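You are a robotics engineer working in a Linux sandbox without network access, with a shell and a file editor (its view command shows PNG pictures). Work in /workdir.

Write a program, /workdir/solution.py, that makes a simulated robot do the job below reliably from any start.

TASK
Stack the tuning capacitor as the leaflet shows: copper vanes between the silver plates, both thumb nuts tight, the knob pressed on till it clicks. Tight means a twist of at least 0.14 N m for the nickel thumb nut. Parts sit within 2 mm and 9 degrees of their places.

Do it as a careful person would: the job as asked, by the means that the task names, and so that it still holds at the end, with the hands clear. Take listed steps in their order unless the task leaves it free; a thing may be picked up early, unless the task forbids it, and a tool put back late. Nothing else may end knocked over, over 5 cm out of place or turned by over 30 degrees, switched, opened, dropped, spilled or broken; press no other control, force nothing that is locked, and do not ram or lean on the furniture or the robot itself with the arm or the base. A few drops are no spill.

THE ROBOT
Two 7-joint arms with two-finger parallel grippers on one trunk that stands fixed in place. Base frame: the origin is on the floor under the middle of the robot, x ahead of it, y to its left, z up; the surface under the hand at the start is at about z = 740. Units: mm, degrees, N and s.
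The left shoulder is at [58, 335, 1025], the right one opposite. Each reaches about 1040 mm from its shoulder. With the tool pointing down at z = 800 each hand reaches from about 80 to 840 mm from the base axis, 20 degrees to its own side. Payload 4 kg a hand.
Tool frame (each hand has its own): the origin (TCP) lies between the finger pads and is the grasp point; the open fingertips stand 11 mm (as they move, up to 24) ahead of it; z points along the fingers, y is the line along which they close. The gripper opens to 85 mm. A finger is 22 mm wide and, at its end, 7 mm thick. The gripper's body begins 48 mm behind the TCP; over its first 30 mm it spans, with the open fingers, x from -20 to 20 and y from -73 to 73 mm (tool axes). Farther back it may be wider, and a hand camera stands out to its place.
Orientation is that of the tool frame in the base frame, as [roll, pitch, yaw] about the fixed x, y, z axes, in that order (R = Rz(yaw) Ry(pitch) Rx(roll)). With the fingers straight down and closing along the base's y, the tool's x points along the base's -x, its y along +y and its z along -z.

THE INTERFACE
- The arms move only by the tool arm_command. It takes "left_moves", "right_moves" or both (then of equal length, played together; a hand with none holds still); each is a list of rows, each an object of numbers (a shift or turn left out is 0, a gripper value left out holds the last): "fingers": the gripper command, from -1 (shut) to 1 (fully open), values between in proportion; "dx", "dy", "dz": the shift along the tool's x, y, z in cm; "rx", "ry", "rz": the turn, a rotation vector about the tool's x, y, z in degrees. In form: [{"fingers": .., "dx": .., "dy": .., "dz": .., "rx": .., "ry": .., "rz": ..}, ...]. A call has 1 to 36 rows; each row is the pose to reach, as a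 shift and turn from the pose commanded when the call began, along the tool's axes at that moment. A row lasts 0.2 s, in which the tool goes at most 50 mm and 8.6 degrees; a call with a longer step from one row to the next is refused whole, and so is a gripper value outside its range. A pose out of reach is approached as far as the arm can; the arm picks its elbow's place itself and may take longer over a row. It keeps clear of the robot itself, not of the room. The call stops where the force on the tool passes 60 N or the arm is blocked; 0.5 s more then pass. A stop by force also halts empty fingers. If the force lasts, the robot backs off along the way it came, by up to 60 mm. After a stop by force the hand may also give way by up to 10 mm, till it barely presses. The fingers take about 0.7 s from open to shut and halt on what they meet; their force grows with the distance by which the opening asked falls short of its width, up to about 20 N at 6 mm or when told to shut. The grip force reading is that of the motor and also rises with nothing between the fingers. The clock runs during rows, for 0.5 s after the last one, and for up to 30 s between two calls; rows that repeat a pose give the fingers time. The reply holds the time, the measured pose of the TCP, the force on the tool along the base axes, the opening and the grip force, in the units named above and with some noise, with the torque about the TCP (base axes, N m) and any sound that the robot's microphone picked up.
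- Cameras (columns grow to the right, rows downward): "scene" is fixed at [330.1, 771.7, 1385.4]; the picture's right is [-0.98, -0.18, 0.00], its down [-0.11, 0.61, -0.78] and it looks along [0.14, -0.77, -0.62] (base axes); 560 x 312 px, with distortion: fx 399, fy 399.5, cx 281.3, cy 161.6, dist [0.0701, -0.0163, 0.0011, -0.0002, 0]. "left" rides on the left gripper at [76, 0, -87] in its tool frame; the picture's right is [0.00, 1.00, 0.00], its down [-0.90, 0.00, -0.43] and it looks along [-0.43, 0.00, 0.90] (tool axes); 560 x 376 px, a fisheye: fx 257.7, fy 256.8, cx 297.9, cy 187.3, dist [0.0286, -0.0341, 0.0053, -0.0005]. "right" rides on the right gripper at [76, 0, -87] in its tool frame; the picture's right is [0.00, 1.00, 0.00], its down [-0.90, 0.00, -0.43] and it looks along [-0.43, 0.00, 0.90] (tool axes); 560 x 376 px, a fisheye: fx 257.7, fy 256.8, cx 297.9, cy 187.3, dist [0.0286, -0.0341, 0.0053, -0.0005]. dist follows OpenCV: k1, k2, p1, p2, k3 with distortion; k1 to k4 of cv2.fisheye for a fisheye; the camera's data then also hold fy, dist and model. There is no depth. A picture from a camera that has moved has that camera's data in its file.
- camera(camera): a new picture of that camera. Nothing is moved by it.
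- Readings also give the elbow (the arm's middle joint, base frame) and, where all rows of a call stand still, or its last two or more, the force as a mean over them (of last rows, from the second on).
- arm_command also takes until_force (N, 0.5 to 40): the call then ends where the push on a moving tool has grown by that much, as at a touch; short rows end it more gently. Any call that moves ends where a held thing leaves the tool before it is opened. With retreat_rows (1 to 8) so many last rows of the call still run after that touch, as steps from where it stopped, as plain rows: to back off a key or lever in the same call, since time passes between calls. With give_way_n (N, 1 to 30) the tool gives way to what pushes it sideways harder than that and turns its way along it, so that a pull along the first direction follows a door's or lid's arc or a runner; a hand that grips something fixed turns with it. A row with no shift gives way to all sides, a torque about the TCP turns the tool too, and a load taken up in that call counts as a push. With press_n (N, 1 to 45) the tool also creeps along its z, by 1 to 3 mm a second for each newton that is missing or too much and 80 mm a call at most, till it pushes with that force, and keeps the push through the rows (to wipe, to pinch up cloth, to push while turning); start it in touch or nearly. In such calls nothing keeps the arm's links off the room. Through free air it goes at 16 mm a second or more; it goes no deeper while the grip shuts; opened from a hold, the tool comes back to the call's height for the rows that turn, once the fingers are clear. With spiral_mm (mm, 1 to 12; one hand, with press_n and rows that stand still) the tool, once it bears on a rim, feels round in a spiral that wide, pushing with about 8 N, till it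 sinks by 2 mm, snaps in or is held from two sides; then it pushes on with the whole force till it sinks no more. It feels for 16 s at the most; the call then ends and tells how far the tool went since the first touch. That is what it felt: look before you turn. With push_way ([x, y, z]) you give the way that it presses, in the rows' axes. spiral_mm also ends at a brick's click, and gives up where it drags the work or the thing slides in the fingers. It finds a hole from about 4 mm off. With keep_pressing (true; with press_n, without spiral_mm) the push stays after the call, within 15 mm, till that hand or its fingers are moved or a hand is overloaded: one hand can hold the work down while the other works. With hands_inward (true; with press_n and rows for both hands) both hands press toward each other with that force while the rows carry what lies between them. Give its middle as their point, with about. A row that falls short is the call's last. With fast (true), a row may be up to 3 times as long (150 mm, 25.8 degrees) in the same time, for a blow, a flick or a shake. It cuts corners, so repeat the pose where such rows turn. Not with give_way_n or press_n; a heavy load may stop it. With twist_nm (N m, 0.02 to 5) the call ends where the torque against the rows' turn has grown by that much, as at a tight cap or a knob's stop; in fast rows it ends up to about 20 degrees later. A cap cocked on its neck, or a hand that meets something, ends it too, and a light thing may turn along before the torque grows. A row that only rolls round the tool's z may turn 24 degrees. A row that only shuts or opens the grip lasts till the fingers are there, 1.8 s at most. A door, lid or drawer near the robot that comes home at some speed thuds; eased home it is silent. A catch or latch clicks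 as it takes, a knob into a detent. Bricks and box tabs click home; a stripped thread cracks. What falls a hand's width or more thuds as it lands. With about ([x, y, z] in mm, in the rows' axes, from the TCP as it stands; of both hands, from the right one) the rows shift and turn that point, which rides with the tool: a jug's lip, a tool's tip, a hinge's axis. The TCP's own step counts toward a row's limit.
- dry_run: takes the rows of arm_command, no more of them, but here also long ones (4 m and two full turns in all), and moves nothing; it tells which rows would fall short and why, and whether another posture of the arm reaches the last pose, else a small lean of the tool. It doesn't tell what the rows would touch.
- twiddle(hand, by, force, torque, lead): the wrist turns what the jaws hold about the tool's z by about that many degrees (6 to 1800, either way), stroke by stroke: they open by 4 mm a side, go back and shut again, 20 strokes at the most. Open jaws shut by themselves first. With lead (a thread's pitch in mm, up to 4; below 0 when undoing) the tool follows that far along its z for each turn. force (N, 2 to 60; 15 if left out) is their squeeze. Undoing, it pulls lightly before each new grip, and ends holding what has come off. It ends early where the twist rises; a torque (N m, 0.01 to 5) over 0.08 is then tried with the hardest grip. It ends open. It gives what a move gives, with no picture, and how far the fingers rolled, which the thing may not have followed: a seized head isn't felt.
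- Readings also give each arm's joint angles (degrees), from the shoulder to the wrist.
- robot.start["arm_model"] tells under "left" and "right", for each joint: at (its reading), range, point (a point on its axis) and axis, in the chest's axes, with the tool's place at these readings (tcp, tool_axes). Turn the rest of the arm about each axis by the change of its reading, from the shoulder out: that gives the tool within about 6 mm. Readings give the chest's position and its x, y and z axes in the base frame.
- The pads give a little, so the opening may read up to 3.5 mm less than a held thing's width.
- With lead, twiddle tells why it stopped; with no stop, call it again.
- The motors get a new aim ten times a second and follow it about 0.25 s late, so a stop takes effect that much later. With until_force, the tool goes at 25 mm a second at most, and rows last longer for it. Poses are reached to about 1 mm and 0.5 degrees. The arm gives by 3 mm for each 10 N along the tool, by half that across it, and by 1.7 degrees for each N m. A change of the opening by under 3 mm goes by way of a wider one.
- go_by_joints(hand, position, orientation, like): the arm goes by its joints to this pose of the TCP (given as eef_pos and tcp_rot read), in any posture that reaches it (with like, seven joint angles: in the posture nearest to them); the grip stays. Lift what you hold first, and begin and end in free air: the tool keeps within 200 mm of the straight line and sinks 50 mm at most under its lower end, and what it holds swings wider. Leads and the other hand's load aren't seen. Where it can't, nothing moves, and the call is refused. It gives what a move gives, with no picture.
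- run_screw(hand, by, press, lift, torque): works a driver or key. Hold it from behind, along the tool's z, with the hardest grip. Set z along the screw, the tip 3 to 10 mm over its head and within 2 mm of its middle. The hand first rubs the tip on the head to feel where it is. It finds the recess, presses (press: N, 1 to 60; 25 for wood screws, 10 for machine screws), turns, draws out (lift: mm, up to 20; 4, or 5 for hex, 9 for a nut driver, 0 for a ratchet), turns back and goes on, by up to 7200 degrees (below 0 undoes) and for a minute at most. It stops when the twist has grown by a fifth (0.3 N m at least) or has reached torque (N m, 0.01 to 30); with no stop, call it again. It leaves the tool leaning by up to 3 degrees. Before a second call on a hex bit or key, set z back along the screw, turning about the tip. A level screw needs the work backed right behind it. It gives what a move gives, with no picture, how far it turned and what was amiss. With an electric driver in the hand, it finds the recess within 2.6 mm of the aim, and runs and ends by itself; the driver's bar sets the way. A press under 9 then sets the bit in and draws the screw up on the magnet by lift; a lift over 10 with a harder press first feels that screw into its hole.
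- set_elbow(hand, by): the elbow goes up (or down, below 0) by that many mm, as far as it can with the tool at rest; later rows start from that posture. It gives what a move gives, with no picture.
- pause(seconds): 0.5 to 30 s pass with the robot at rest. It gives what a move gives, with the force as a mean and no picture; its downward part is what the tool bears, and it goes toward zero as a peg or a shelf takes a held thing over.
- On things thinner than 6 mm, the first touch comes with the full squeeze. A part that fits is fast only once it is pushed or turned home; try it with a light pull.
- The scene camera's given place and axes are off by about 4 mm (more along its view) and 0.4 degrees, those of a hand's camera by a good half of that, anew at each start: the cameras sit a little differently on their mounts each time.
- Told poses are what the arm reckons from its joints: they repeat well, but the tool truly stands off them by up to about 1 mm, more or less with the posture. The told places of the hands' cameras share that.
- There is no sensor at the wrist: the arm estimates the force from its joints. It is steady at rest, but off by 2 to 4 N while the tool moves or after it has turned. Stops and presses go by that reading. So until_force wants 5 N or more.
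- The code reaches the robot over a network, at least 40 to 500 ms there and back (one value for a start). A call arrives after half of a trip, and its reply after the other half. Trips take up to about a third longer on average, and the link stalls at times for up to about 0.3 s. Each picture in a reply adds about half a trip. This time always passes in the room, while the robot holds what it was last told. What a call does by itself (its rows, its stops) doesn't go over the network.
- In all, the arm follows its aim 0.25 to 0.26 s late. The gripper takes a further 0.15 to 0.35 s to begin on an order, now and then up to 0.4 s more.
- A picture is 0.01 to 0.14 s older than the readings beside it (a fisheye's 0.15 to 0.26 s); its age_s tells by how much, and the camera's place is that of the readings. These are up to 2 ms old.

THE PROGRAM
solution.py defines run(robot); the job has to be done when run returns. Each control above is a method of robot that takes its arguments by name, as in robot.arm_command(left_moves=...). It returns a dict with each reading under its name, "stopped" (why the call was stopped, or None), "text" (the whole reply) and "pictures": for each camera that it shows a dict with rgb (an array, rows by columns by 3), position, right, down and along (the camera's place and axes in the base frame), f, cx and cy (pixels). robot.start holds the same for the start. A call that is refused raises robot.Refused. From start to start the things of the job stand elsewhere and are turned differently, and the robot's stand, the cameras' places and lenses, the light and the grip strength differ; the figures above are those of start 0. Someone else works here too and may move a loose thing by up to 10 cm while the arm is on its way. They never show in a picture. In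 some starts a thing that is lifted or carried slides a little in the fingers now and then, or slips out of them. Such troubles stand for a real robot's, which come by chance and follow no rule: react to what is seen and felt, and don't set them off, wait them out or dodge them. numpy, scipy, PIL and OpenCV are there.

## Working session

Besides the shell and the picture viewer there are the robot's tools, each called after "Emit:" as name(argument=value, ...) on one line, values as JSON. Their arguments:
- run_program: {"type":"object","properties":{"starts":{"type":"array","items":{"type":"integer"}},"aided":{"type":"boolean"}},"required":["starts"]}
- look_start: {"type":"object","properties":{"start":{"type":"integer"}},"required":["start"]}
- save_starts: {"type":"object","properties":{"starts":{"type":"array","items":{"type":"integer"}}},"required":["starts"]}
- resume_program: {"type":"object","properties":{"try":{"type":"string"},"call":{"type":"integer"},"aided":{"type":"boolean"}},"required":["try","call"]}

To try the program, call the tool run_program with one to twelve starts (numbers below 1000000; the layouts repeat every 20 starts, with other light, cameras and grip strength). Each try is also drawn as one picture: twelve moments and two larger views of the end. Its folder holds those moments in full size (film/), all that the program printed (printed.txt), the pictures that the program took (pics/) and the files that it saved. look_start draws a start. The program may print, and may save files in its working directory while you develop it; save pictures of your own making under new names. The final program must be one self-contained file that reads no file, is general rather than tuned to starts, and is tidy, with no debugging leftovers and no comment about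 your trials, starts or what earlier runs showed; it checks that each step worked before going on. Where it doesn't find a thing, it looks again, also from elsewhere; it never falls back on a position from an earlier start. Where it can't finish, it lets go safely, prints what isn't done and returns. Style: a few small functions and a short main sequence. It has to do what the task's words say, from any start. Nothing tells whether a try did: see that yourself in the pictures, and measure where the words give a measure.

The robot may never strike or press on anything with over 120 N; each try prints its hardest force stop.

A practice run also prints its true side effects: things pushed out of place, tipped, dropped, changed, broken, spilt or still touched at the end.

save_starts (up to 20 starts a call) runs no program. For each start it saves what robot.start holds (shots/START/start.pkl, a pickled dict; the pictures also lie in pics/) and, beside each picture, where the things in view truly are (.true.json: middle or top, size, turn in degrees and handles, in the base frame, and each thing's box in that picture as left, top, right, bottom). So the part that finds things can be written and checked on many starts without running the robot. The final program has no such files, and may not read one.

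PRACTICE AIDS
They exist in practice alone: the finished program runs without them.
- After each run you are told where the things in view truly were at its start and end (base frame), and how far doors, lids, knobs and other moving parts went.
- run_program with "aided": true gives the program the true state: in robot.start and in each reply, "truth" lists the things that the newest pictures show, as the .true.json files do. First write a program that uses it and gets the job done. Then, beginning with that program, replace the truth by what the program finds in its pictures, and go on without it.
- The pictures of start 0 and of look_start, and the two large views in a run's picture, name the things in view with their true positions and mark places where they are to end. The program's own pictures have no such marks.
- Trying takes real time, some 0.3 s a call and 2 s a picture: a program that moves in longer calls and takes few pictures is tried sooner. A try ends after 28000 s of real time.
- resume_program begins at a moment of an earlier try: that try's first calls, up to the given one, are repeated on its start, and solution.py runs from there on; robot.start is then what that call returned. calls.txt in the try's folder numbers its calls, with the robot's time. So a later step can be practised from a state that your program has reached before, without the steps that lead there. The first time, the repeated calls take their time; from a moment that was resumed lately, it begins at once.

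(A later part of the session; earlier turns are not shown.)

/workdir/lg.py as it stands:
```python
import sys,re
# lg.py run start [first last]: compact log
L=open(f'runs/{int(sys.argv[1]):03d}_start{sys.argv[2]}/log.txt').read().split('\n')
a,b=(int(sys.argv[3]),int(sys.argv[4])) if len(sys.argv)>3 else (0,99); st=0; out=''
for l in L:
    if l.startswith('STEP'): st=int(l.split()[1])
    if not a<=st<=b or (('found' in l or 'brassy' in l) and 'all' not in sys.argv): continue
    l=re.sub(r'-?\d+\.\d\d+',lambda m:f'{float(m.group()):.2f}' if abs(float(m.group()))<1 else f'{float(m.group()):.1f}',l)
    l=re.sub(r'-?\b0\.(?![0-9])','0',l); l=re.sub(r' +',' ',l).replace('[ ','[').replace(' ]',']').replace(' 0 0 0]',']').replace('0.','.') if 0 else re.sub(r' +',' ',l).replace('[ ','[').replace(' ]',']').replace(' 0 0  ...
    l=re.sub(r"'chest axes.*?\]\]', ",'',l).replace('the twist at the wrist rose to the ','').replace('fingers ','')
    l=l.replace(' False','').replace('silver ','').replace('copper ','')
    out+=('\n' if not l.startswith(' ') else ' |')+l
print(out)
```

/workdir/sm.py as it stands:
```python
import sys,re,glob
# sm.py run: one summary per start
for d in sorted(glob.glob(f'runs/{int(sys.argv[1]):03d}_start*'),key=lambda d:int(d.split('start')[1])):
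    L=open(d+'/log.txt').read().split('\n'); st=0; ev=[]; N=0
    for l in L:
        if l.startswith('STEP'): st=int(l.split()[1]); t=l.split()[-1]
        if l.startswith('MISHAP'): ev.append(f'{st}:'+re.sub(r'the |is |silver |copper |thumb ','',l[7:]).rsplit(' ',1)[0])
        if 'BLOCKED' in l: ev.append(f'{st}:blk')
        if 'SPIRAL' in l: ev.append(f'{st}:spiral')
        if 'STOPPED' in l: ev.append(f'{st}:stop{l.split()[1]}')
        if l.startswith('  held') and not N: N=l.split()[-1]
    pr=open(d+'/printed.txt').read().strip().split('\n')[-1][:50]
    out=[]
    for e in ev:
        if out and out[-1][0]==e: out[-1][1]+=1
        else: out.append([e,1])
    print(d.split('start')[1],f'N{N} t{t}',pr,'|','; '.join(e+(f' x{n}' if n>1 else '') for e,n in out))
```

Emit:
run_program(starts=[60,61,63,66,70,71,73,75,76,78])

```text
start 60: the program ran to its end; ended at 1587 s after 857 calls; force stops 0; side effects: none; picture: runs/027_start60/film.png
truly, at the start (base frame, mm): capacitor frame middle [456.0, 85.0, 802.0], turned -90.0 degrees; fixed plate middle [325.0, 280.0, 761.0], turned -90.0 degrees; brass spacer middle [512.0, 202.0, 756.0], turned -178.0 degrees; brass spacer middle [287.0, 88.0, 756.0], turned 138.0 degrees; copper moving vane middle [326.0, -120.0, 757.0], turned -90.0 degrees; fixed plate middle [395.0, 280.0, 761.0], turned -90.0 degrees; brass spacer middle [259.0, 43.0, 745.0], turned 17.0 degrees; brass spacer middle [276.0, -106.0, 756.0], turned -81.0 degrees; copper moving vane middle [414.0, -120.0, 757.0], turned -90.0 degrees; fixed plate middle [465.0, 280.0, 761.0], turned -90.0 degrees; brass spacer middle [242.0, 296.0, 745.0], turned -60.0 degrees; brass spacer middle [342.0, 106.0, 756.0],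 turned 83.0 degrees; copper moving vane middle [502.0, -120.0, 757.0], turned -90.0 degrees; fixed plate middle [535.0, 280.0, 761.0], turned -90.0 degrees; brass spacer middle [276.0, 218.0, 756.0], turned 110.0 degrees; brass spacer middle [339.0, 199.0, 756.0], turned 153.0 degrees
truly, at the end (base frame, mm): capacitor frame middle [456.0, 85.0, 802.0], turned -90.0 degrees; fixed plate middle [473.0, 85.0, 818.0], turned -90.0 degrees; copper moving vane middle [459.0, 85.0, 817.0], turned -89.0 degrees; fixed plate middle [473.0, 85.0, 795.0], turned -90.0 degrees; copper moving vane middle [459.0, 85.0, 806.0], turned -89.0 degrees; fixed plate middle [473.0, 85.0, 784.0], turned -89.0 degrees; copper moving vane middle [459.0, 85.0, 794.0], turned -89.0 degrees; fixed plate middle [473.0, 85.0, 806.0], turned -90.0 degrees; top plate middle [455.0, 85.0, 833.0], turned -89.0 degrees; nickel thumb nut middle [471.0, 40.0, 841.0], turned -162.0 degrees; nickel thumb nut middle [471.0, 130.0, 841.0], turned -161.0 degrees; skirted knob middle [443.0, 85.0, 853.0], turned -89.0 degrees; blue t-shirt middle [473.0, 538.0, 788.0], its own corners (two of the hem, then the upper outer ends) [[464.0, 632.0, 748.0], [492.0, 528.0, 746.0], [343.0, 618.0, 756.0], [532.0, 607.0, 745.0]], the middle of its top edge [440.0, 427.0, 748.0], 12% lying open; folded blue t-shirt middle [434.0, -364.0, 769.0], turned -89.0 degrees; wash basket middle [450.0, 530.0, 765.0], turned 180.0 degrees; folded blue t-shirt middle [451.0, -359.0, 749.0], turned -91.0 degrees
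The capacitor is stacked.

start 61: the program ran to its end; ended at 1731 s after 940 calls; force stops 0; side effects: none; picture: runs/027_start61/film.png
truly, at the start (base frame, mm): capacitor frame middle [456.0, 85.0, 802.0], turned -90.0 degrees; fixed plate middle [325.0, 280.0, 761.0], turned -90.0 degrees; brass spacer middle [334.0, 67.0, 756.0], turned 138.0 degrees; brass spacer middle [274.0, 190.0, 756.0], turned -23.0 degrees; copper moving vane middle [326.0, -120.0, 757.0], turned -90.0 degrees; fixed plate middle [395.0, 280.0, 761.0], turned -90.0 degrees; brass spacer middle [351.0, 191.0, 756.0], turned 49.0 degrees; brass spacer middle [259.0, 140.0, 746.0], turned -94.0 degrees; copper moving vane middle [414.0, -120.0, 757.0], turned -90.0 degrees; fixed plate middle [465.0, 280.0, 761.0], turned -90.0 degrees; brass spacer middle [272.0, 91.0, 756.0], turned -144.0 degrees; brass spacer middle [272.0, -118.0, 756.0], turned -108.0 degrees; copper moving vane middle [502.0, -120.0, 757.0], turned -90.0 degrees; fixed plate middle [535.0, 280.0, 761.0], turned -90.0 degrees; brass spacer middle [330.0, 31.0, 756.0], turned -90.0 degrees; brass spacer middle [416.0, 361.0, 756.0], turned 77.0 degrees
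truly, at the end (base frame, mm): capacitor frame middle [456.0, 85.0, 802.0], turned -90.0 degrees; fixed plate middle [473.0, 85.0, 818.0], turned -90.0 degrees; copper moving vane middle [459.0, 85.0, 806.0], turned -90.0 degrees; fixed plate middle [473.0, 85.0, 795.0], turned -90.0 degrees; copper moving vane middle [459.0, 85.0, 817.0], turned -90.0 degrees; fixed plate middle [473.0, 85.0, 784.0], turned -90.0 degrees; copper moving vane middle [459.0, 85.0, 794.0], turned -90.0 degrees; fixed plate middle [473.0, 85.0, 806.0], turned -90.0 degrees; top plate middle [455.0, 86.0, 833.0], turned -90.0 degrees; nickel thumb nut middle [471.0, 40.0, 841.0], turned 159.0 degrees; nickel thumb nut middle [471.0, 130.0, 841.0], turned 127.0 degrees; skirted knob middle [443.0, 85.0, 853.0], turned -90.0 degrees; blue t-shirt middle [472.0, 538.0, 788.0], its own corners (two of the hem, then the upper outer ends) [[464.0, 632.0, 748.0], [491.0, 528.0, 746.0], [343.0, 618.0, 756.0], [532.0, 608.0, 745.0]], the middle of its top edge [440.0, 427.0, 748.0], 12% lying open; folded blue t-shirt middle [434.0, -364.0, 769.0], turned -89.0 degrees; wash basket middle [450.0, 530.0, 765.0], turned -180.0 degrees; folded blue t-shirt middle [451.0, -359.0, 749.0], turned -91.0 degrees
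Step 8: the copper vane slipped out of the fingers
The capacitor is stacked.

start 63: the program ran to its end; ended at 1667 s after 837 calls; force stops 0; side effects: none; picture: runs/027_start63/film.png
truly, at the start (base frame, mm): capacitor frame middle [456.0, 85.0, 802.0], turned -90.0 degrees; fixed plate middle [325.0, 280.0, 761.0], turned -90.0 degrees; brass spacer middle [516.0, -14.0, 756.0], turned 147.0 degrees; brass spacer middle [542.0, 173.0, 756.0], turned -77.0 degrees; copper moving vane middle [318.0, -126.0, 757.0], turned 26.0 degrees; fixed plate middle [395.0, 280.0, 761.0], turned -90.0 degrees; brass spacer middle [258.0, 61.0, 745.0], turned -4.0 degrees; brass spacer middle [304.0, 7.0, 756.0], turned 80.0 degrees; copper moving vane middle [414.0, -120.0, 757.0], turned -90.0 degrees; fixed plate middle [465.0, 280.0, 761.0], turned -90.0 degrees; brass spacer middle [242.0, -50.0, 745.0], turned 48.0 degrees; brass spacer middle [365.0, 202.0, 756.0], turned -148.0 degrees; copper moving vane middle [502.0, -120.0, 757.0], turned -90.0 degrees; fixed plate middle [535.0, 280.0, 761.0], turned -90.0 degrees; brass spacer middle [549.0, -45.0, 756.0], turned 11.0 degrees; brass spacer middle [452.0, 190.0, 756.0], turned 27.0 degrees
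truly, at the end (base frame, mm): capacitor frame middle [456.0, 87.0, 802.0], turned -90.0 degrees; fixed plate middle [473.0, 86.0, 818.0], turned -90.0 degrees; fixed plate middle [473.0, 87.0, 795.0], turned -90.0 degrees; fixed plate middle [473.0, 87.0, 784.0], turned -90.0 degrees; copper moving vane middle [459.0, 87.0, 794.0], turned -90.0 degrees; fixed plate middle [473.0, 86.0, 806.0], turned -90.0 degrees; top plate middle [455.0, 87.0, 833.0], turned -90.0 degrees; nickel thumb nut middle [471.0, 42.0, 841.0], turned -122.0 degrees; nickel thumb nut middle [471.0, 132.0, 841.0], turned -146.0 degrees; skirted knob middle [443.0, 87.0, 853.0], turned -90.0 degrees; blue t-shirt middle [472.0, 538.0, 788.0], its own corners (two of the hem, then the upper outer ends) [[464.0, 632.0, 748.0], [491.0, 528.0, 746.0], [343.0, 618.0, 756.0], [532.0, 608.0, 745.0]], the middle of its top edge [440.0, 427.0, 748.0], 12% lying open; folded blue t-shirt middle [434.0, -364.0, 769.0], turned -89.0 degrees; wash basket middle [450.0, 530.0, 765.0], turned -180.0 degrees; folded blue t-shirt middle [451.0, -359.0, 749.0], turned -91.0 degrees
The capacitor is stacked.

start 66: the program ran to its end; ended at 1840 s after 952 calls; force stops 0; side effects: none; picture: runs/027_start66/film.png
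truly, at the start (base frame, mm): capacitor frame middle [506.0, 85.0, 802.0], turned -90.0 degrees; fixed plate middle [375.0, 280.0, 761.0], turned -90.0 degrees; brass spacer middle [611.0, 2.0, 756.0], turned -9.0 degrees; brass spacer middle [431.0, 197.0, 756.0], turned -178.0 degrees; copper moving vane middle [376.0, -120.0, 757.0], turned -90.0 degrees; fixed plate middle [445.0, 280.0, 761.0], turned -90.0 degrees; brass spacer middle [416.0, 23.0, 756.0], turned 40.0 degrees; brass spacer middle [644.0, 174.0, 756.0], turned -98.0 degrees; copper moving vane middle [464.0, -120.0, 757.0], turned -90.0 degrees; fixed plate middle [515.0, 280.0, 761.0], turned -90.0 degrees; brass spacer middle [663.0, -62.0, 745.0], turned 4.0 degrees; brass spacer middle [305.0, -160.0, 745.0], turned 107.0 degrees; copper moving vane middle [552.0, -120.0, 757.0], turned -90.0 degrees; fixed plate middle [585.0, 280.0, 761.0], turned -90.0 degrees; brass spacer middle [285.0, 69.0, 746.0], turned 54.0 degrees; brass spacer middle [306.0, -83.0, 745.0], turned 15.0 degrees
truly, at the end (base frame, mm): capacitor frame middle [506.0, 85.0, 802.0], turned -90.0 degrees; fixed plate middle [523.0, 85.0, 818.0], turned -91.0 degrees; brass spacer middle [521.0, 40.0, 789.0], turned -8.0 degrees; copper moving vane middle [509.0, 85.0, 806.0], turned -90.0 degrees; fixed plate middle [523.0, 84.0, 795.0], turned -90.0 degrees; brass spacer middle [521.0, 40.0, 801.0], turned -53.0 degrees; copper moving vane middle [509.0, 85.0, 817.0], turned -90.0 degrees; fixed plate middle [523.0, 85.0, 784.0], turned -90.0 degrees; brass spacer middle [520.0, 40.0, 824.0], turned 96.0 degrees; copper moving vane middle [509.0, 86.0, 794.0], turned -87.0 degrees; fixed plate middle [522.0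, 85.0, 806.0], turned -90.0 degrees; brass spacer middle [520.0, 40.0, 812.0], turned 142.0 degrees; top plate middle [505.0, 85.0, 833.0], turned -91.0 degrees; nickel thumb nut middle [521.0, 40.0, 841.0], turned -155.0 degrees; nickel thumb nut middle [521.0, 130.0, 841.0], turned -160.0 degrees; skirted knob middle [493.0, 85.0, 853.0], turned 150.0 degrees
Step 5: the silver plate is not on its seat
Step 8: the copper vane slipped out of the fingers
The capacitor is stacked.

start 70: the program ran to its end; ended at 1680 s after 920 calls; force stops 0; side effects: none; picture: runs/027_start70/film.png
truly, at the start (base frame, mm): capacitor frame middle [556.0, 35.0, 802.0], turned -90.0 degrees; fixed plate middle [425.0, 230.0, 761.0], turned -90.0 degrees; brass spacer middle [726.0, 85.0, 745.0], turned 89.0 degrees; brass spacer middle [377.0, 280.0, 756.0], turned 127.0 degrees; copper moving vane middle [405.0, -155.0, 757.0], turned 92.0 degrees; fixed plate middle [495.0, 230.0, 761.0], turned -90.0 degrees; brass spacer middle [341.0, 95.0, 745.0], turned -62.0 degrees; brass spacer middle [408.0, 41.0, 756.0], turned 57.0 degrees; copper moving vane middle [514.0, -170.0, 757.0], turned -90.0 degrees; fixed plate middle [565.0, 230.0, 761.0], turned -90.0 degrees; brass spacer middle [343.0, 309.0, 745.0], turned 88.0 degrees; brass spacer middle [731.0, -108.0, 746.0], turned -11.0 degrees; copper moving vane middle [602.0, -170.0, 757.0], turned -90.0 degrees; fixed plate middle [635.0, 230.0, 761.0], turned -90.0 degrees; brass spacer middle [384.0, 213.0, 756.0], turned -174.0 degrees; brass spacer middle [444.0, 117.0, 756.0], turned -33.0 degrees
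truly, at the end (base frame, mm): capacitor frame middle [556.0, 35.0, 802.0], turned -90.0 degrees; fixed plate middle [573.0, 35.0, 818.0], turned -90.0 degrees; copper moving vane middle [560.0, 35.0, 817.0], turned -91.0 degrees; fixed plate middle [573.0, 35.0, 795.0], turned -90.0 degrees; brass spacer middle [571.0, -10.0, 801.0], turned -68.0 degrees; copper moving vane middle [559.0, 35.0, 806.0], turned -90.0 degrees; fixed plate middle [573.0, 35.0, 784.0], turned -90.0 degrees; copper moving vane middle [559.0, 35.0, 794.0], turned -90.0 degrees; fixed plate middle [573.0, 35.0, 806.0], turned -90.0 degrees; top plate middle [556.0, 35.0, 833.0], turned -91.0 degrees; nickel thumb nut middle [571.0, -10.0, 841.0], turned -163.0 degrees; nickel thumb nut middle [571.0, 80.0, 841.0], turned -160.0 degrees; skirted knob middle [543.0, 35.0, 853.0], turned -90.0 degrees; blue t-shirt middle [573.0, 488.0, 788.0], its own corners (two of the hem, then the upper outer ends) [[564.0, 582.0, 748.0], [592.0, 478.0, 746.0], [443.0, 568.0, 756.0], [632.0, 557.0, 745.0]], the middle of its top edge [540.0, 377.0, 748.0], 12% lying open; folded blue t-shirt middle [534.0, -414.0, 769.0], turned -89.0 degrees; wash basket middle [550.0, 480.0, 765.0], turned 180.0 degrees
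The capacitor is stacked.

start 71: the program ran to its end; ended at 2250 s after 1147 calls; force stops 0; side effects: none; picture: runs/027_start71/film.png
truly, at the start (base frame, mm): capacitor frame middle [429.0, 93.0, 802.0], turned 90.0 degrees; fixed plate middle [318.0, 237.0, 761.0], turned -90.0 degrees; brass spacer middle [289.0, -16.0, 756.0], turned 81.0 degrees; brass spacer middle [622.0, -36.0, 745.0], turned -119.0 degrees; copper moving vane middle [318.0, -163.0, 757.0], turned -90.0 degrees; fixed plate middle [388.0, 237.0, 761.0], turned -90.0 degrees; brass spacer middle [237.0, -163.0, 745.0], turned 21.0 degrees; brass spacer middle [536.0, -42.0, 756.0], turned -125.0 degrees; copper moving vane middle [406.0, -163.0, 757.0], turned -90.0 degrees; fixed plate middle [458.0, 237.0, 761.0], turned -90.0 degrees; brass spacer middle [264.0, -84.0, 756.0], turned -9.0 degrees; brass spacer middle [620.0, 47.0, 745.0], turned 53.0 degrees; copper moving vane middle [494.0, -163.0, 757.0], turned -90.0 degrees; fixed plate middle [528.0, 236.0, 761.0], turned -90.0 degrees; brass spacer middle [510.0, 135.0, 756.0], turned 92.0 degrees; brass spacer middle [551.0, 138.0, 756.0], turned 78.0 degrees
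truly, at the end (base frame, mm): capacitor frame middle [429.0, 93.0, 802.0], turned 90.0 degrees; fixed plate middle [412.0, 93.0, 818.0], turned 90.0 degrees; copper moving vane middle [426.0, 94.0, 817.0], turned 88.0 degrees; fixed plate middle [412.0, 93.0, 795.0], turned 90.0 degrees; copper moving vane middle [425.0, 93.0, 794.0], turned 90.0 degrees; copper moving vane middle [426.0, 93.0, 806.0], turned 90.0 degrees; top plate middle [430.0, 93.0, 833.0], turned 90.0 degrees; nickel thumb nut middle [414.0, 48.0, 841.0], turned -173.0 degrees; nickel thumb nut middle [414.0, 138.0, 841.0], turned -48.0 degrees; skirted knob middle [457.0, -76.0, 761.0], turned -90.0 degrees; blue t-shirt middle [473.0, 488.0, 788.0], its own corners (two of the hem, then the upper outer ends) [[464.0, 582.0, 748.0], [492.0, 478.0, 746.0], [343.0, 568.0, 756.0], [532.0, 557.0, 745.0]], the middle of its top edge [440.0, 377.0, 748.0], 12% lying open; folded blue t-shirt middle [434.0, -414.0, 769.0], turned -89.0 degrees; wash basket middle [450.0, 480.0, 765.0], turned 180.0 degrees; folded blue t-shirt middle [451.0, -409.0, 749.0], turned -91.0 degrees
Step 17: the thumb nut slipped out of the fingers
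Step 18: the thumb nut is not where it was
Step 18: the thumb nut is not where it was
Step 18: the thumb nut is not where it was
Step 18: the thumb nut is not where it was
Step 18: the thumb nut is not where it was
Step 18: the thumb nut is not where it was
Step 18: the thumb nut is not where it was
Step 18: the thumb nut is not where it was
Step 18: the thumb nut is not on its rod
Step 18: a thumb nut is missing
Not done: thumb nut, knob

start 73: the program ran to its end; ended at 1915 s after 904 calls; force stops 0; side effects: none; picture: runs/027_start73/film.png
truly, at the start (base frame, mm): capacitor frame middle [381.0, 80.0, 802.0], turned 93.0 degrees; fixed plate middle [325.0, 280.0, 761.0], turned -90.0 degrees; brass spacer middle [483.0, 130.0, 756.0], turned 103.0 degrees; brass spacer middle [257.0, 169.0, 745.0], turned -118.0 degrees; copper moving vane middle [333.0, -118.0, 757.0], turned 60.0 degrees; fixed plate middle [395.0, 280.0, 761.0], turned -90.0 degrees; brass spacer middle [551.0, -4.0, 756.0], turned 6.0 degrees; brass spacer middle [274.0, 354.0, 756.0], turned 62.0 degrees; copper moving vane middle [414.0, -120.0, 757.0], turned -90.0 degrees; fixed plate middle [465.0, 280.0, 761.0], turned -90.0 degrees; brass spacer middle [259.0, -46.0, 745.0], turned -2.0 degrees; brass spacer middle [410.0, -31.0, 756.0], turned 106.0 degrees; copper moving vane middle [502.0, -120.0, 757.0], turned -90.0 degrees; fixed plate middle [535.0, 280.0, 761.0], turned -90.0 degrees; brass spacer middle [489.0, 198.0, 756.0], turned 5.0 degrees; brass spacer middle [236.0, -151.0, 745.0], turned -168.0 degrees
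truly, at the end (base frame, mm): capacitor frame middle [380.0, 80.0, 802.0], turned 93.0 degrees; fixed plate middle [364.0, 79.0, 795.0], turned 93.0 degrees; fixed plate middle [363.0, 80.0, 784.0], turned 93.0 degrees; fixed plate middle [364.0, 79.0, 806.0], turned 92.0 degrees; copper moving vane middle [377.0, 80.0, 817.0], turned 93.0 degrees; fixed plate middle [363.0, 79.0, 818.0], turned 92.0 degrees; top plate middle [381.0, 80.0, 833.0], turned 93.0 degrees; nickel thumb nut middle [363.0, 124.0, 841.0], turned -158.0 degrees; nickel thumb nut middle [368.0, 34.0, 841.0], turned -132.0 degrees; skirted knob middle [393.0, 81.0, 853.0], turned -88.0 degrees; blue t-shirt middle [472.0, 538.0, 788.0], its own corners (two of the hem, then the upper outer ends) [[464.0, 632.0, 748.0], [491.0, 528.0, 746.0], [343.0, 618.0, 756.0], [532.0, 608.0, 745.0]], the middle of its top edge [440.0, 427.0, 748.0], 12% lying open; folded blue t-shirt middle [434.0, -364.0, 769.0], turned -89.0 degrees; wash basket middle [450.0, 530.0, 765.0], turned -180.0 degrees; folded blue t-shirt middle [451.0, -359.0, 749.0], turned -91.0 degrees
Step 7: the spacer is not on its seat
The capacitor is stacked.

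start 75: the program ran to its end; ended at 1019 s after 628 calls; force stops 0; side effects: none; picture: runs/027_start75/film.png
truly, at the start (base frame, mm): capacitor frame middle [456.0, 35.0, 802.0], turned -90.0 degrees; fixed plate middle [325.0, 230.0, 761.0], turned -90.0 degrees; brass spacer middle [479.0, 328.0, 746.0], turned -154.0 degrees; brass spacer middle [238.0, 80.0, 745.0], turned -97.0 degrees; copper moving vane middle [326.0, -170.0, 757.0], turned -90.0 degrees; fixed plate middle [395.0, 230.0, 761.0], turned -90.0 degrees; brass spacer middle [370.0, 313.0, 756.0], turned 170.0 degrees; brass spacer middle [612.0, 254.0, 745.0], turned -177.0 degrees; copper moving vane middle [414.0, -170.0, 757.0], turned -90.0 degrees; fixed plate middle [465.0, 230.0, 761.0], turned -90.0 degrees; brass spacer middle [551.0, 131.0, 756.0], turned -74.0 degrees; brass spacer middle [272.0, 138.0, 756.0], turned 75.0 degrees; copper moving vane middle [502.0, -170.0, 757.0], turned -90.0 degrees; fixed plate middle [535.0, 230.0, 761.0], turned -90.0 degrees; brass spacer middle [236.0, -152.0, 745.0], turned 27.0 degrees; brass spacer middle [561.0, -151.0, 756.0], turned 18.0 degrees
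truly, at the end (base frame, mm): capacitor frame middle [456.0, 35.0, 802.0], turned -90.0 degrees; fixed plate middle [325.0, 230.0, 761.0], turned -90.0 degrees; brass spacer middle [471.0, -10.0, 801.0], turned -117.0 degrees; copper moving vane middle [459.0, 35.0, 794.0], turned -90.0 degrees; fixed plate middle [473.0, 36.0, 795.0], turned -90.0 degrees; brass spacer middle [370.0, 313.0, 756.0], turned 170.0 degrees; brass spacer middle [612.0, 254.0, 745.0], turned -177.0 degrees; copper moving vane middle [411.0, -168.0, 757.0], turned -93.0 degrees; fixed plate middle [473.0, 36.0, 784.0], turned -90.0 degrees; copper moving vane middle [416.0, -198.0, 755.0], turned -113.0 degrees; fixed plate middle [535.0, 230.0, 761.0], turned -90.0 degrees; brass spacer middle [236.0, -152.0, 745.0], turned 27.0 degrees; brass spacer middle [471.0, 80.0, 801.0], turned 19.0 degrees; top plate middle [553.0, 35.0, 764.0], turned -90.0 degrees; nickel thumb nut middle [290.0, -87.0, 757.0], turned 126.0 degrees; nickel thumb nut middle [363.0, -77.0, 757.0], turned -90.0 degrees
Step 4: the copper vane slipped out of the fingers
Step 8: a copper vane is missing
Step 8: a copper vane is missing
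Step 8: a copper vane is missing
Step 8: a copper vane is missing
Step 8: a copper vane is missing
Step 8: a copper vane is missing
Step 8: a copper vane is missing
Step 8: a copper vane is missing
Step 8: a copper vane is missing
Step 8: a copper vane is missing
Not done: copper vane, silver plate, spacer, spacer, copper vane, silver plate, spacer, spacer, top plate, thumb nut, thumb nut, knob

start 76: the program ran to its end; ended at 1668 s after 921 calls; force stops 0; side effects: none; picture: runs/027_start76/film.png
truly, at the start (base frame, mm): capacitor frame middle [423.0, 104.0, 802.0], turned -8.0 degrees; fixed plate middle [375.0, 280.0, 761.0], turned -90.0 degrees; brass spacer middle [526.0, 179.0, 756.0], turned 129.0 degrees; brass spacer middle [680.0, 164.0, 746.0], turned 162.0 degrees; copper moving vane middle [376.0, -120.0, 757.0], turned -90.0 degrees; fixed plate middle [445.0, 280.0, 761.0], turned -90.0 degrees; brass spacer middle [323.0, 165.0, 756.0], turned -107.0 degrees; brass spacer middle [691.0, 80.0, 746.0], turned -81.0 degrees; copper moving vane middle [464.0, -120.0, 757.0], turned -90.0 degrees; fixed plate middle [515.0, 280.0, 761.0], turned -90.0 degrees; brass spacer middle [577.0, 199.0, 756.0], turned -167.0 degrees; brass spacer middle [289.0, 169.0, 745.0], turned 25.0 degrees; copper moving vane middle [552.0, -120.0, 757.0], turned -90.0 degrees; fixed plate middle [585.0, 280.0, 761.0], turned -90.0 degrees; brass spacer middle [583.0, -28.0, 756.0], turned 76.0 degrees; brass spacer middle [289.0, -55.0, 745.0], turned -115.0 degrees
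truly, at the end (base frame, mm): capacitor frame middle [422.0, 105.0, 802.0], turned -9.0 degrees; copper moving vane middle [423.0, 108.0, 806.0], turned -8.0 degrees; copper moving vane middle [423.0, 108.0, 794.0], turned -9.0 degrees; copper moving vane middle [423.0, 108.0, 817.0], turned -8.0 degrees; fixed plate middle [425.0, 121.0, 818.0], turned -9.0 degrees; top plate middle [422.0, 104.0, 833.0], turned -9.0 degrees; nickel thumb nut middle [469.0, 113.0, 841.0], turned -144.0 degrees; nickel thumb nut middle [380.0, 126.0, 841.0], turned -115.0 degrees; skirted knob middle [420.0, 92.0, 853.0], turned -83.0 degrees; blue t-shirt middle [522.0, 538.0, 788.0], its own corners (two of the hem, then the upper outer ends) [[514.0, 632.0, 748.0], [541.0, 528.0, 746.0], [393.0, 619.0, 756.0], [582.0, 608.0, 745.0]], the middle of its top edge [490.0, 427.0, 748.0], 12% lying open; folded blue t-shirt middle [484.0, -364.0, 769.0], turned -89.0 degrees; wash basket middle [500.0, 530.0, 765.0], turned -180.0 degrees; folded blue t-shirt middle [501.0, -359.0, 749.0], turned -91.0 degrees
The capacitor is stacked.

start 78: the program ran to its end; ended at 1858 s after 991 calls; force stops 0; side effects: none; picture: runs/027_start78/film.png
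truly, at the start (base frame, mm): capacitor frame middle [525.0, 91.0, 802.0], turned -163.0 degrees; fixed plate middle [525.0, 280.0, 761.0], turned -90.0 degrees; brass spacer middle [473.0, 230.0, 756.0], turned -1.0 degrees; brass spacer middle [782.0, 192.0, 756.0], turned 127.0 degrees; copper moving vane middle [526.0, -120.0, 757.0], turned -90.0 degrees; fixed plate middle [595.0, 280.0, 761.0], turned -90.0 degrees; brass spacer middle [462.0, 260.0, 746.0], turned -61.0 degrees; copper moving vane middle [614.0, -120.0, 757.0], turned -90.0 degrees; fixed plate middle [665.0, 280.0, 761.0], turned -90.0 degrees; brass spacer middle [640.0, 176.0, 756.0], turned -86.0 degrees; brass spacer middle [743.0, -52.0, 756.0], turned 140.0 degrees; copper moving vane middle [702.0, -120.0, 757.0], turned -90.0 degrees; fixed plate middle [735.0, 280.0, 761.0], turned -90.0 degrees; brass spacer middle [441.0, -73.0, 745.0], turned 54.0 degrees; brass spacer middle [448.0, 327.0, 745.0], turned 16.0 degrees; top plate middle [753.0, 85.0, 764.0], turned -90.0 degrees
truly, at the end (base frame, mm): capacitor frame middle [525.0, 90.0, 802.0], turned -163.0 degrees; fixed plate middle [530.0, 74.0, 784.0], turned -163.0 degrees; copper moving vane middle [527.0, 87.0, 794.0], turned -163.0 degrees; fixed plate middle [530.0, 74.0, 795.0], turned -163.0 degrees; copper moving vane middle [526.0, 87.0, 806.0], turned -163.0 degrees; fixed plate middle [530.0, 74.0, 806.0], turned -163.0 degrees; copper moving vane middle [526.0, 87.0, 817.0], turned -163.0 degrees; fixed plate middle [531.0, 74.0, 818.0], turned -163.0 degrees; top plate middle [526.0, 91.0, 833.0], turned -163.0 degrees; nickel thumb nut middle [573.0, 89.0, 841.0], turned -131.0 degrees; nickel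 thumb nut middle [487.0, 63.0, 841.0], turned -80.0 degrees; skirted knob middle [522.0, 103.0, 853.0], turned -88.0 degrees; folded blue t-shirt middle [634.0, -364.0, 769.0], turned -89.0 degrees; blue t-shirt middle [672.0, 538.0, 788.0], its own corners (two of the hem, then the upper outer ends) [[664.0, 633.0, 748.0], [691.0, 528.0, 746.0], [543.0, 619.0, 756.0], [732.0, 608.0, 745.0]], the middle of its top edge [640.0, 428.0, 748.0], 12% lying open; wash basket middle [650.0, 530.0, 765.0], turned -180.0 degrees; folded blue t-shirt middle [651.0, -359.0, 749.0], turned -91.0 degrees
Step 6: the fingers did not take the spacer
Step 12: the copper vane is not on its seat
The capacitor is stacked.
```

```bash
cd /workdir; python sm.py 27; python lg.py 27 71 16 17 all | cut -c1-900 | head -60
```

```text
60 N43.2 t1540.4 The capacitor is stacked. | 
61 N41.8 t1683.8 The capacitor is stacked. | 7:vane slipped out of fingers
63 N30.2 t1614.5 The capacitor is stacked. | 
66 N36.1 t1783.4 The capacitor is stacked. | 4:plate not on its seat; 7:vane slipped out of fingers
70 N25.1 t1633.3 The capacitor is stacked. | 
71 N37.6 t2195.1 Not done: thumb nut, knob | 14:blk; 16:nut slipped out of fingers; 17:nut not where it was x8; 17:nut not on its rod; 17:a nut missing
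73 N25.3 t1861.5 The capacitor is stacked. | 6:spacer not on its seat
75 N31.1 t962.9 Not done: copper vane, silver plate, spacer, space | 3:vane slipped out of fingers; 7:a vane missing x10
76 N33.2 t1622.0 The capacitor is stacked. | 1:blk x2; 1:spiral; 1:stop-1.6
78 N35.9 t1808.4 The capacitor is stacked. | 5:fingers did not take spacer; 5:blk x2; 11:vane not on its seat

STEP 16 thumb nut 0 1220.8 | inspect thumb nut [-1.5 0.78 0] 0.96 | plan True [355. -70. 751.] r c0.5 w22 ov11.0 at[0 0] h-135/l0>h-135/l0 drop0.0 v145 | near [-0.05 0 -0.07] 0.8 | held [-0.06 -0.06 0] 0.67 width 21.3 36.6
MISHAP the thumb nut slipped out of the 1245.8
STEP 16 thumb nut 1 1245.8
frame [430.8 92.4 750.8 0 0 179.4] 0.66 | found knob [459.4 -77.4 751.] 0.79 0.63 | found thumb nut [328.3 -45.1 751.] 0.95 0.7 | found thumb nut [314.2 -73.2 751.] 0.95 0.71 | inspect thumb nut [-0.41 0.11 0] 0.95 | plan True [314. -73. 751.] l c0.5 w22 ov11.0 at[0 0] h90/l0>h89/l0 drop0.0 v155 | near [-0.14 -0.06 -0.16] 0.72 | held [-0.13 0.3 0] 0.62 width 21.6 36.6 | frame [1.1 -0.27 -0.04 0 0 0.48] 0.77 | same [0.02 -0.02 -0.01] 0.39 slid [0.02 0.01 0.4 -0.17 0 0] 0.41 | down 1.1 0.0  | frame [-0.03 -0.14 0.07 0 0 0.1] 0.77 | on frame [0.16 0.03 5.6] 0.73 | twiddle ['chest position: [-0.1, 0.1, 1025.0]', 'chest axes: [[1.0, 0.0, 0.0], [0.0, 1.0, 0.0], [0.0, 0.0, 1.0]]'] | frame [0.07 0.06 0.16 0 0 0.06] 0.79 | on frame [0.28 0.14 3.4] 0.82 | twiddle ['rolled: 900.0', 'strokes: 6'] | frame [0.01 0.16 -0.23 0 0 -0.08] 0.79 | on frame [0.2 0.2 1.4] 0.78 | twiddle ['strokes: 5', 'stopped
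STEP 17 thumb nut 0 1589.5 | inspect thumb nut [0.89 -0.14 0] 0.78 | plan True [329. -45. 751.] l c0.5 w22 ov11.0 at[0 0] h135/l0>h135/l0 drop0.0 v170 | near [-0.2 0.11 0.03] 0.28
MISHAP the thumb nut is not where it was 1604.8
STEP 17 thumb nut 1 1604.8
frame [430.6 92.9 750.7 0 0 179.4] 0.66 | found knob [458.6 -76.6 751.] 0.91 0.74 | found thumb nut [329.7 -43.8 751.] 0.96 0.68 | inspect thumb nut [0.15 -0.84 0] 0.79 | plan True [330. -45. 751.] l c0.5 w22 ov11.0 at[0 0] h165/l0>h164/l0 drop0.0 v179 | near [0.01 0.01 -0.09] 0.36
MISHAP the thumb nut is not where it was 1659.8
STEP 17 thumb nut 2 1659.8
frame [430.6 92.0 751.4 0 0 -180.0] 0.69 | found knob [458.3 -76.6 751.] 0.85 0.73 | found thumb nut [329.0 -45.2 751.] 0.95 0.73 | inspect thumb nut [-0.22 -0.56 0] 0.81 | plan True [329. -46. 751.] l c0.5 w22 ov11.0 at[0 0] h105/l0>h105/l0 drop0.0 v188 | near [-0.08 0.01 -0.01] 0.3
MISHAP the thumb nut is not where it was 1715.1
STEP 17 thumb nut 3 1715.1
frame [430.3 91.6 751.4 0 0 -179.9] 0.75
calibrate left [429.8 92.3 751. 0 0 179.7] 0.7 [0.95 -3.9 0.67 -0.39 0.15 0.35] | found knob [458.2 -77.2 751.] 0.87 0.7 | found thumb nut [328.6 -44.0 751.] 0.96 0.7 | inspect thumb nut [1.1 -0.22 0] 0.79 | plan True [330. -44. 751.] l c0.6 w22 ov11.0 at[0 0] h-165/l0>h-165/l0 drop0.0 v202 | near [0 -0.08 -0.04] 0.37
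MISHAP the thumb nut is not where it was 1808.7
STEP 17 thumb nut 4 1808.7
frame [430.3 92.0 751.3 0 0 179.8] 0.79 | found knob [458.2 -76.5 751.] 0.86 0.8 | found thumb nut [329.1 -45.0 751.] 0.96 0.69 | inspect thumb nut [-0.85 -0.38 0] 0.77 | plan True [328. -45. 751.] l c0.6 w22 ov11.0 at[0 0] h75/l0>h90/l0 drop0.0 v211 | near [0.01 0.04 -0.02] 0.31
MISHAP the thumb nut is not where it was 1865.4
STEP 17 thumb nut 5 1865.4
frame [430.1 92.2 750.9 0 0 179.6] 0.64 | found knob [458.3 -77.1 751.] 0.79 0.74 | found thumb nut [329.0 -44.1 751.] 0.95 0.62 | inspect thumb nut [0.54 0.83 0] 0.76 | plan True [330. -43. 751.] l c0.6 w22 ov11.0 at[0 0] h-135/l0>h-135/l0 drop0.0 v220 | near [0.13 0.07 -0.19] 0.34
MISHAP the thumb nut is not where it was 1924.8
STEP 17 thumb nut 6 1924.8
frame [430.6 92.0 750.9 0 0 179.7] 0.78 | found knob [458.2 -76.8 751.] 0.89 0.79 | found thumb nut [329.3 -44.3 751.] 0.97 0.71 | inspect thumb nut [-1.3 -0.7 0] 0.78 | plan True [328. -45. 751.] l c0.6 w22 ov11.0 at[0 0] h45/l0>h60/l0 drop0.0 v229 | near [0.02 0.05 0] 0.33
MISHAP the thumb nut is not where it was 1984.8
STEP 17 thumb nut 7 1984.8
frame [430.6 92.0 751.6 0 0 179.6] 0.7 | found knob [458.0 -76.6 751.] 0.83 0.79 | found thumb nut [329.0 -44.6 751.] 0.95 0.76 | inspect thumb nut [-1.5 0.04 0] 0.82 | plan True [328. -45. 751.] l c0.6 w22 ov11.0 at[0 0] h15/l0>h45/l0 drop0.0 v238 | near [0.07 -0.05 -0.01] 0.34
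MISHAP the thumb nut is not where it was 2048.0
STEP 17 thumb nut 8 2048.0
frame [430.3 92.1 751.2 0 0 179.9] 0.68 | found knob [458.1 -76.8 751.] 0.85 0.78 | found thumb nut [328.7 -44.1 751.] 0.96 0.7 | inspect thumb nut [0.69 0.53 0] 0.78 | plan True [329. -44. 751.] l c0.6 w22 ov11.0 at[0 0] h-105/l0>h-120/l0 drop0.0 v247 | near [-0.26 0.01 -0.01] 0.43 | held [-0.42 0.25 0] 0.18 width 21.3 36.6 | frame [0.53 -0.09 0.31 0 0 -0.17] 0.79 | same [-0.02 -0.02 0] 0.18 slid [-0.28 -1.4 1.5 -9.2 2.5 -0.02] 0.56 | down 2.1 0.0  | frame [0.21 -0.01 -0.34 0 0 -0.05] 0.72 | on frame [0.34 -0.47 6.7] 0.43 | twiddle ['strokes: 2', 'stopped: the grip shut on nothing'] | frame [-0.04 -0.48 0.02 0 0 0.03] 0.71 | on frame [0.35 -0.28 8.3] 0.39
MISHAP the thumb nut is not on its rod 2195.1
STEP 17 thumb nut 9 2195.1
frame [430.3 92.7 751.6 0 0 179.7] 0.79 | found knob [458.2 -76.6 751.] 0.86 0.79 | frame [0.63 -0.27 0 0 0 -0.05] 0.7 | on frame [0.38 -0.31 7.9] 0.41
MISHAP a thumb nut is missing 2241.6
```

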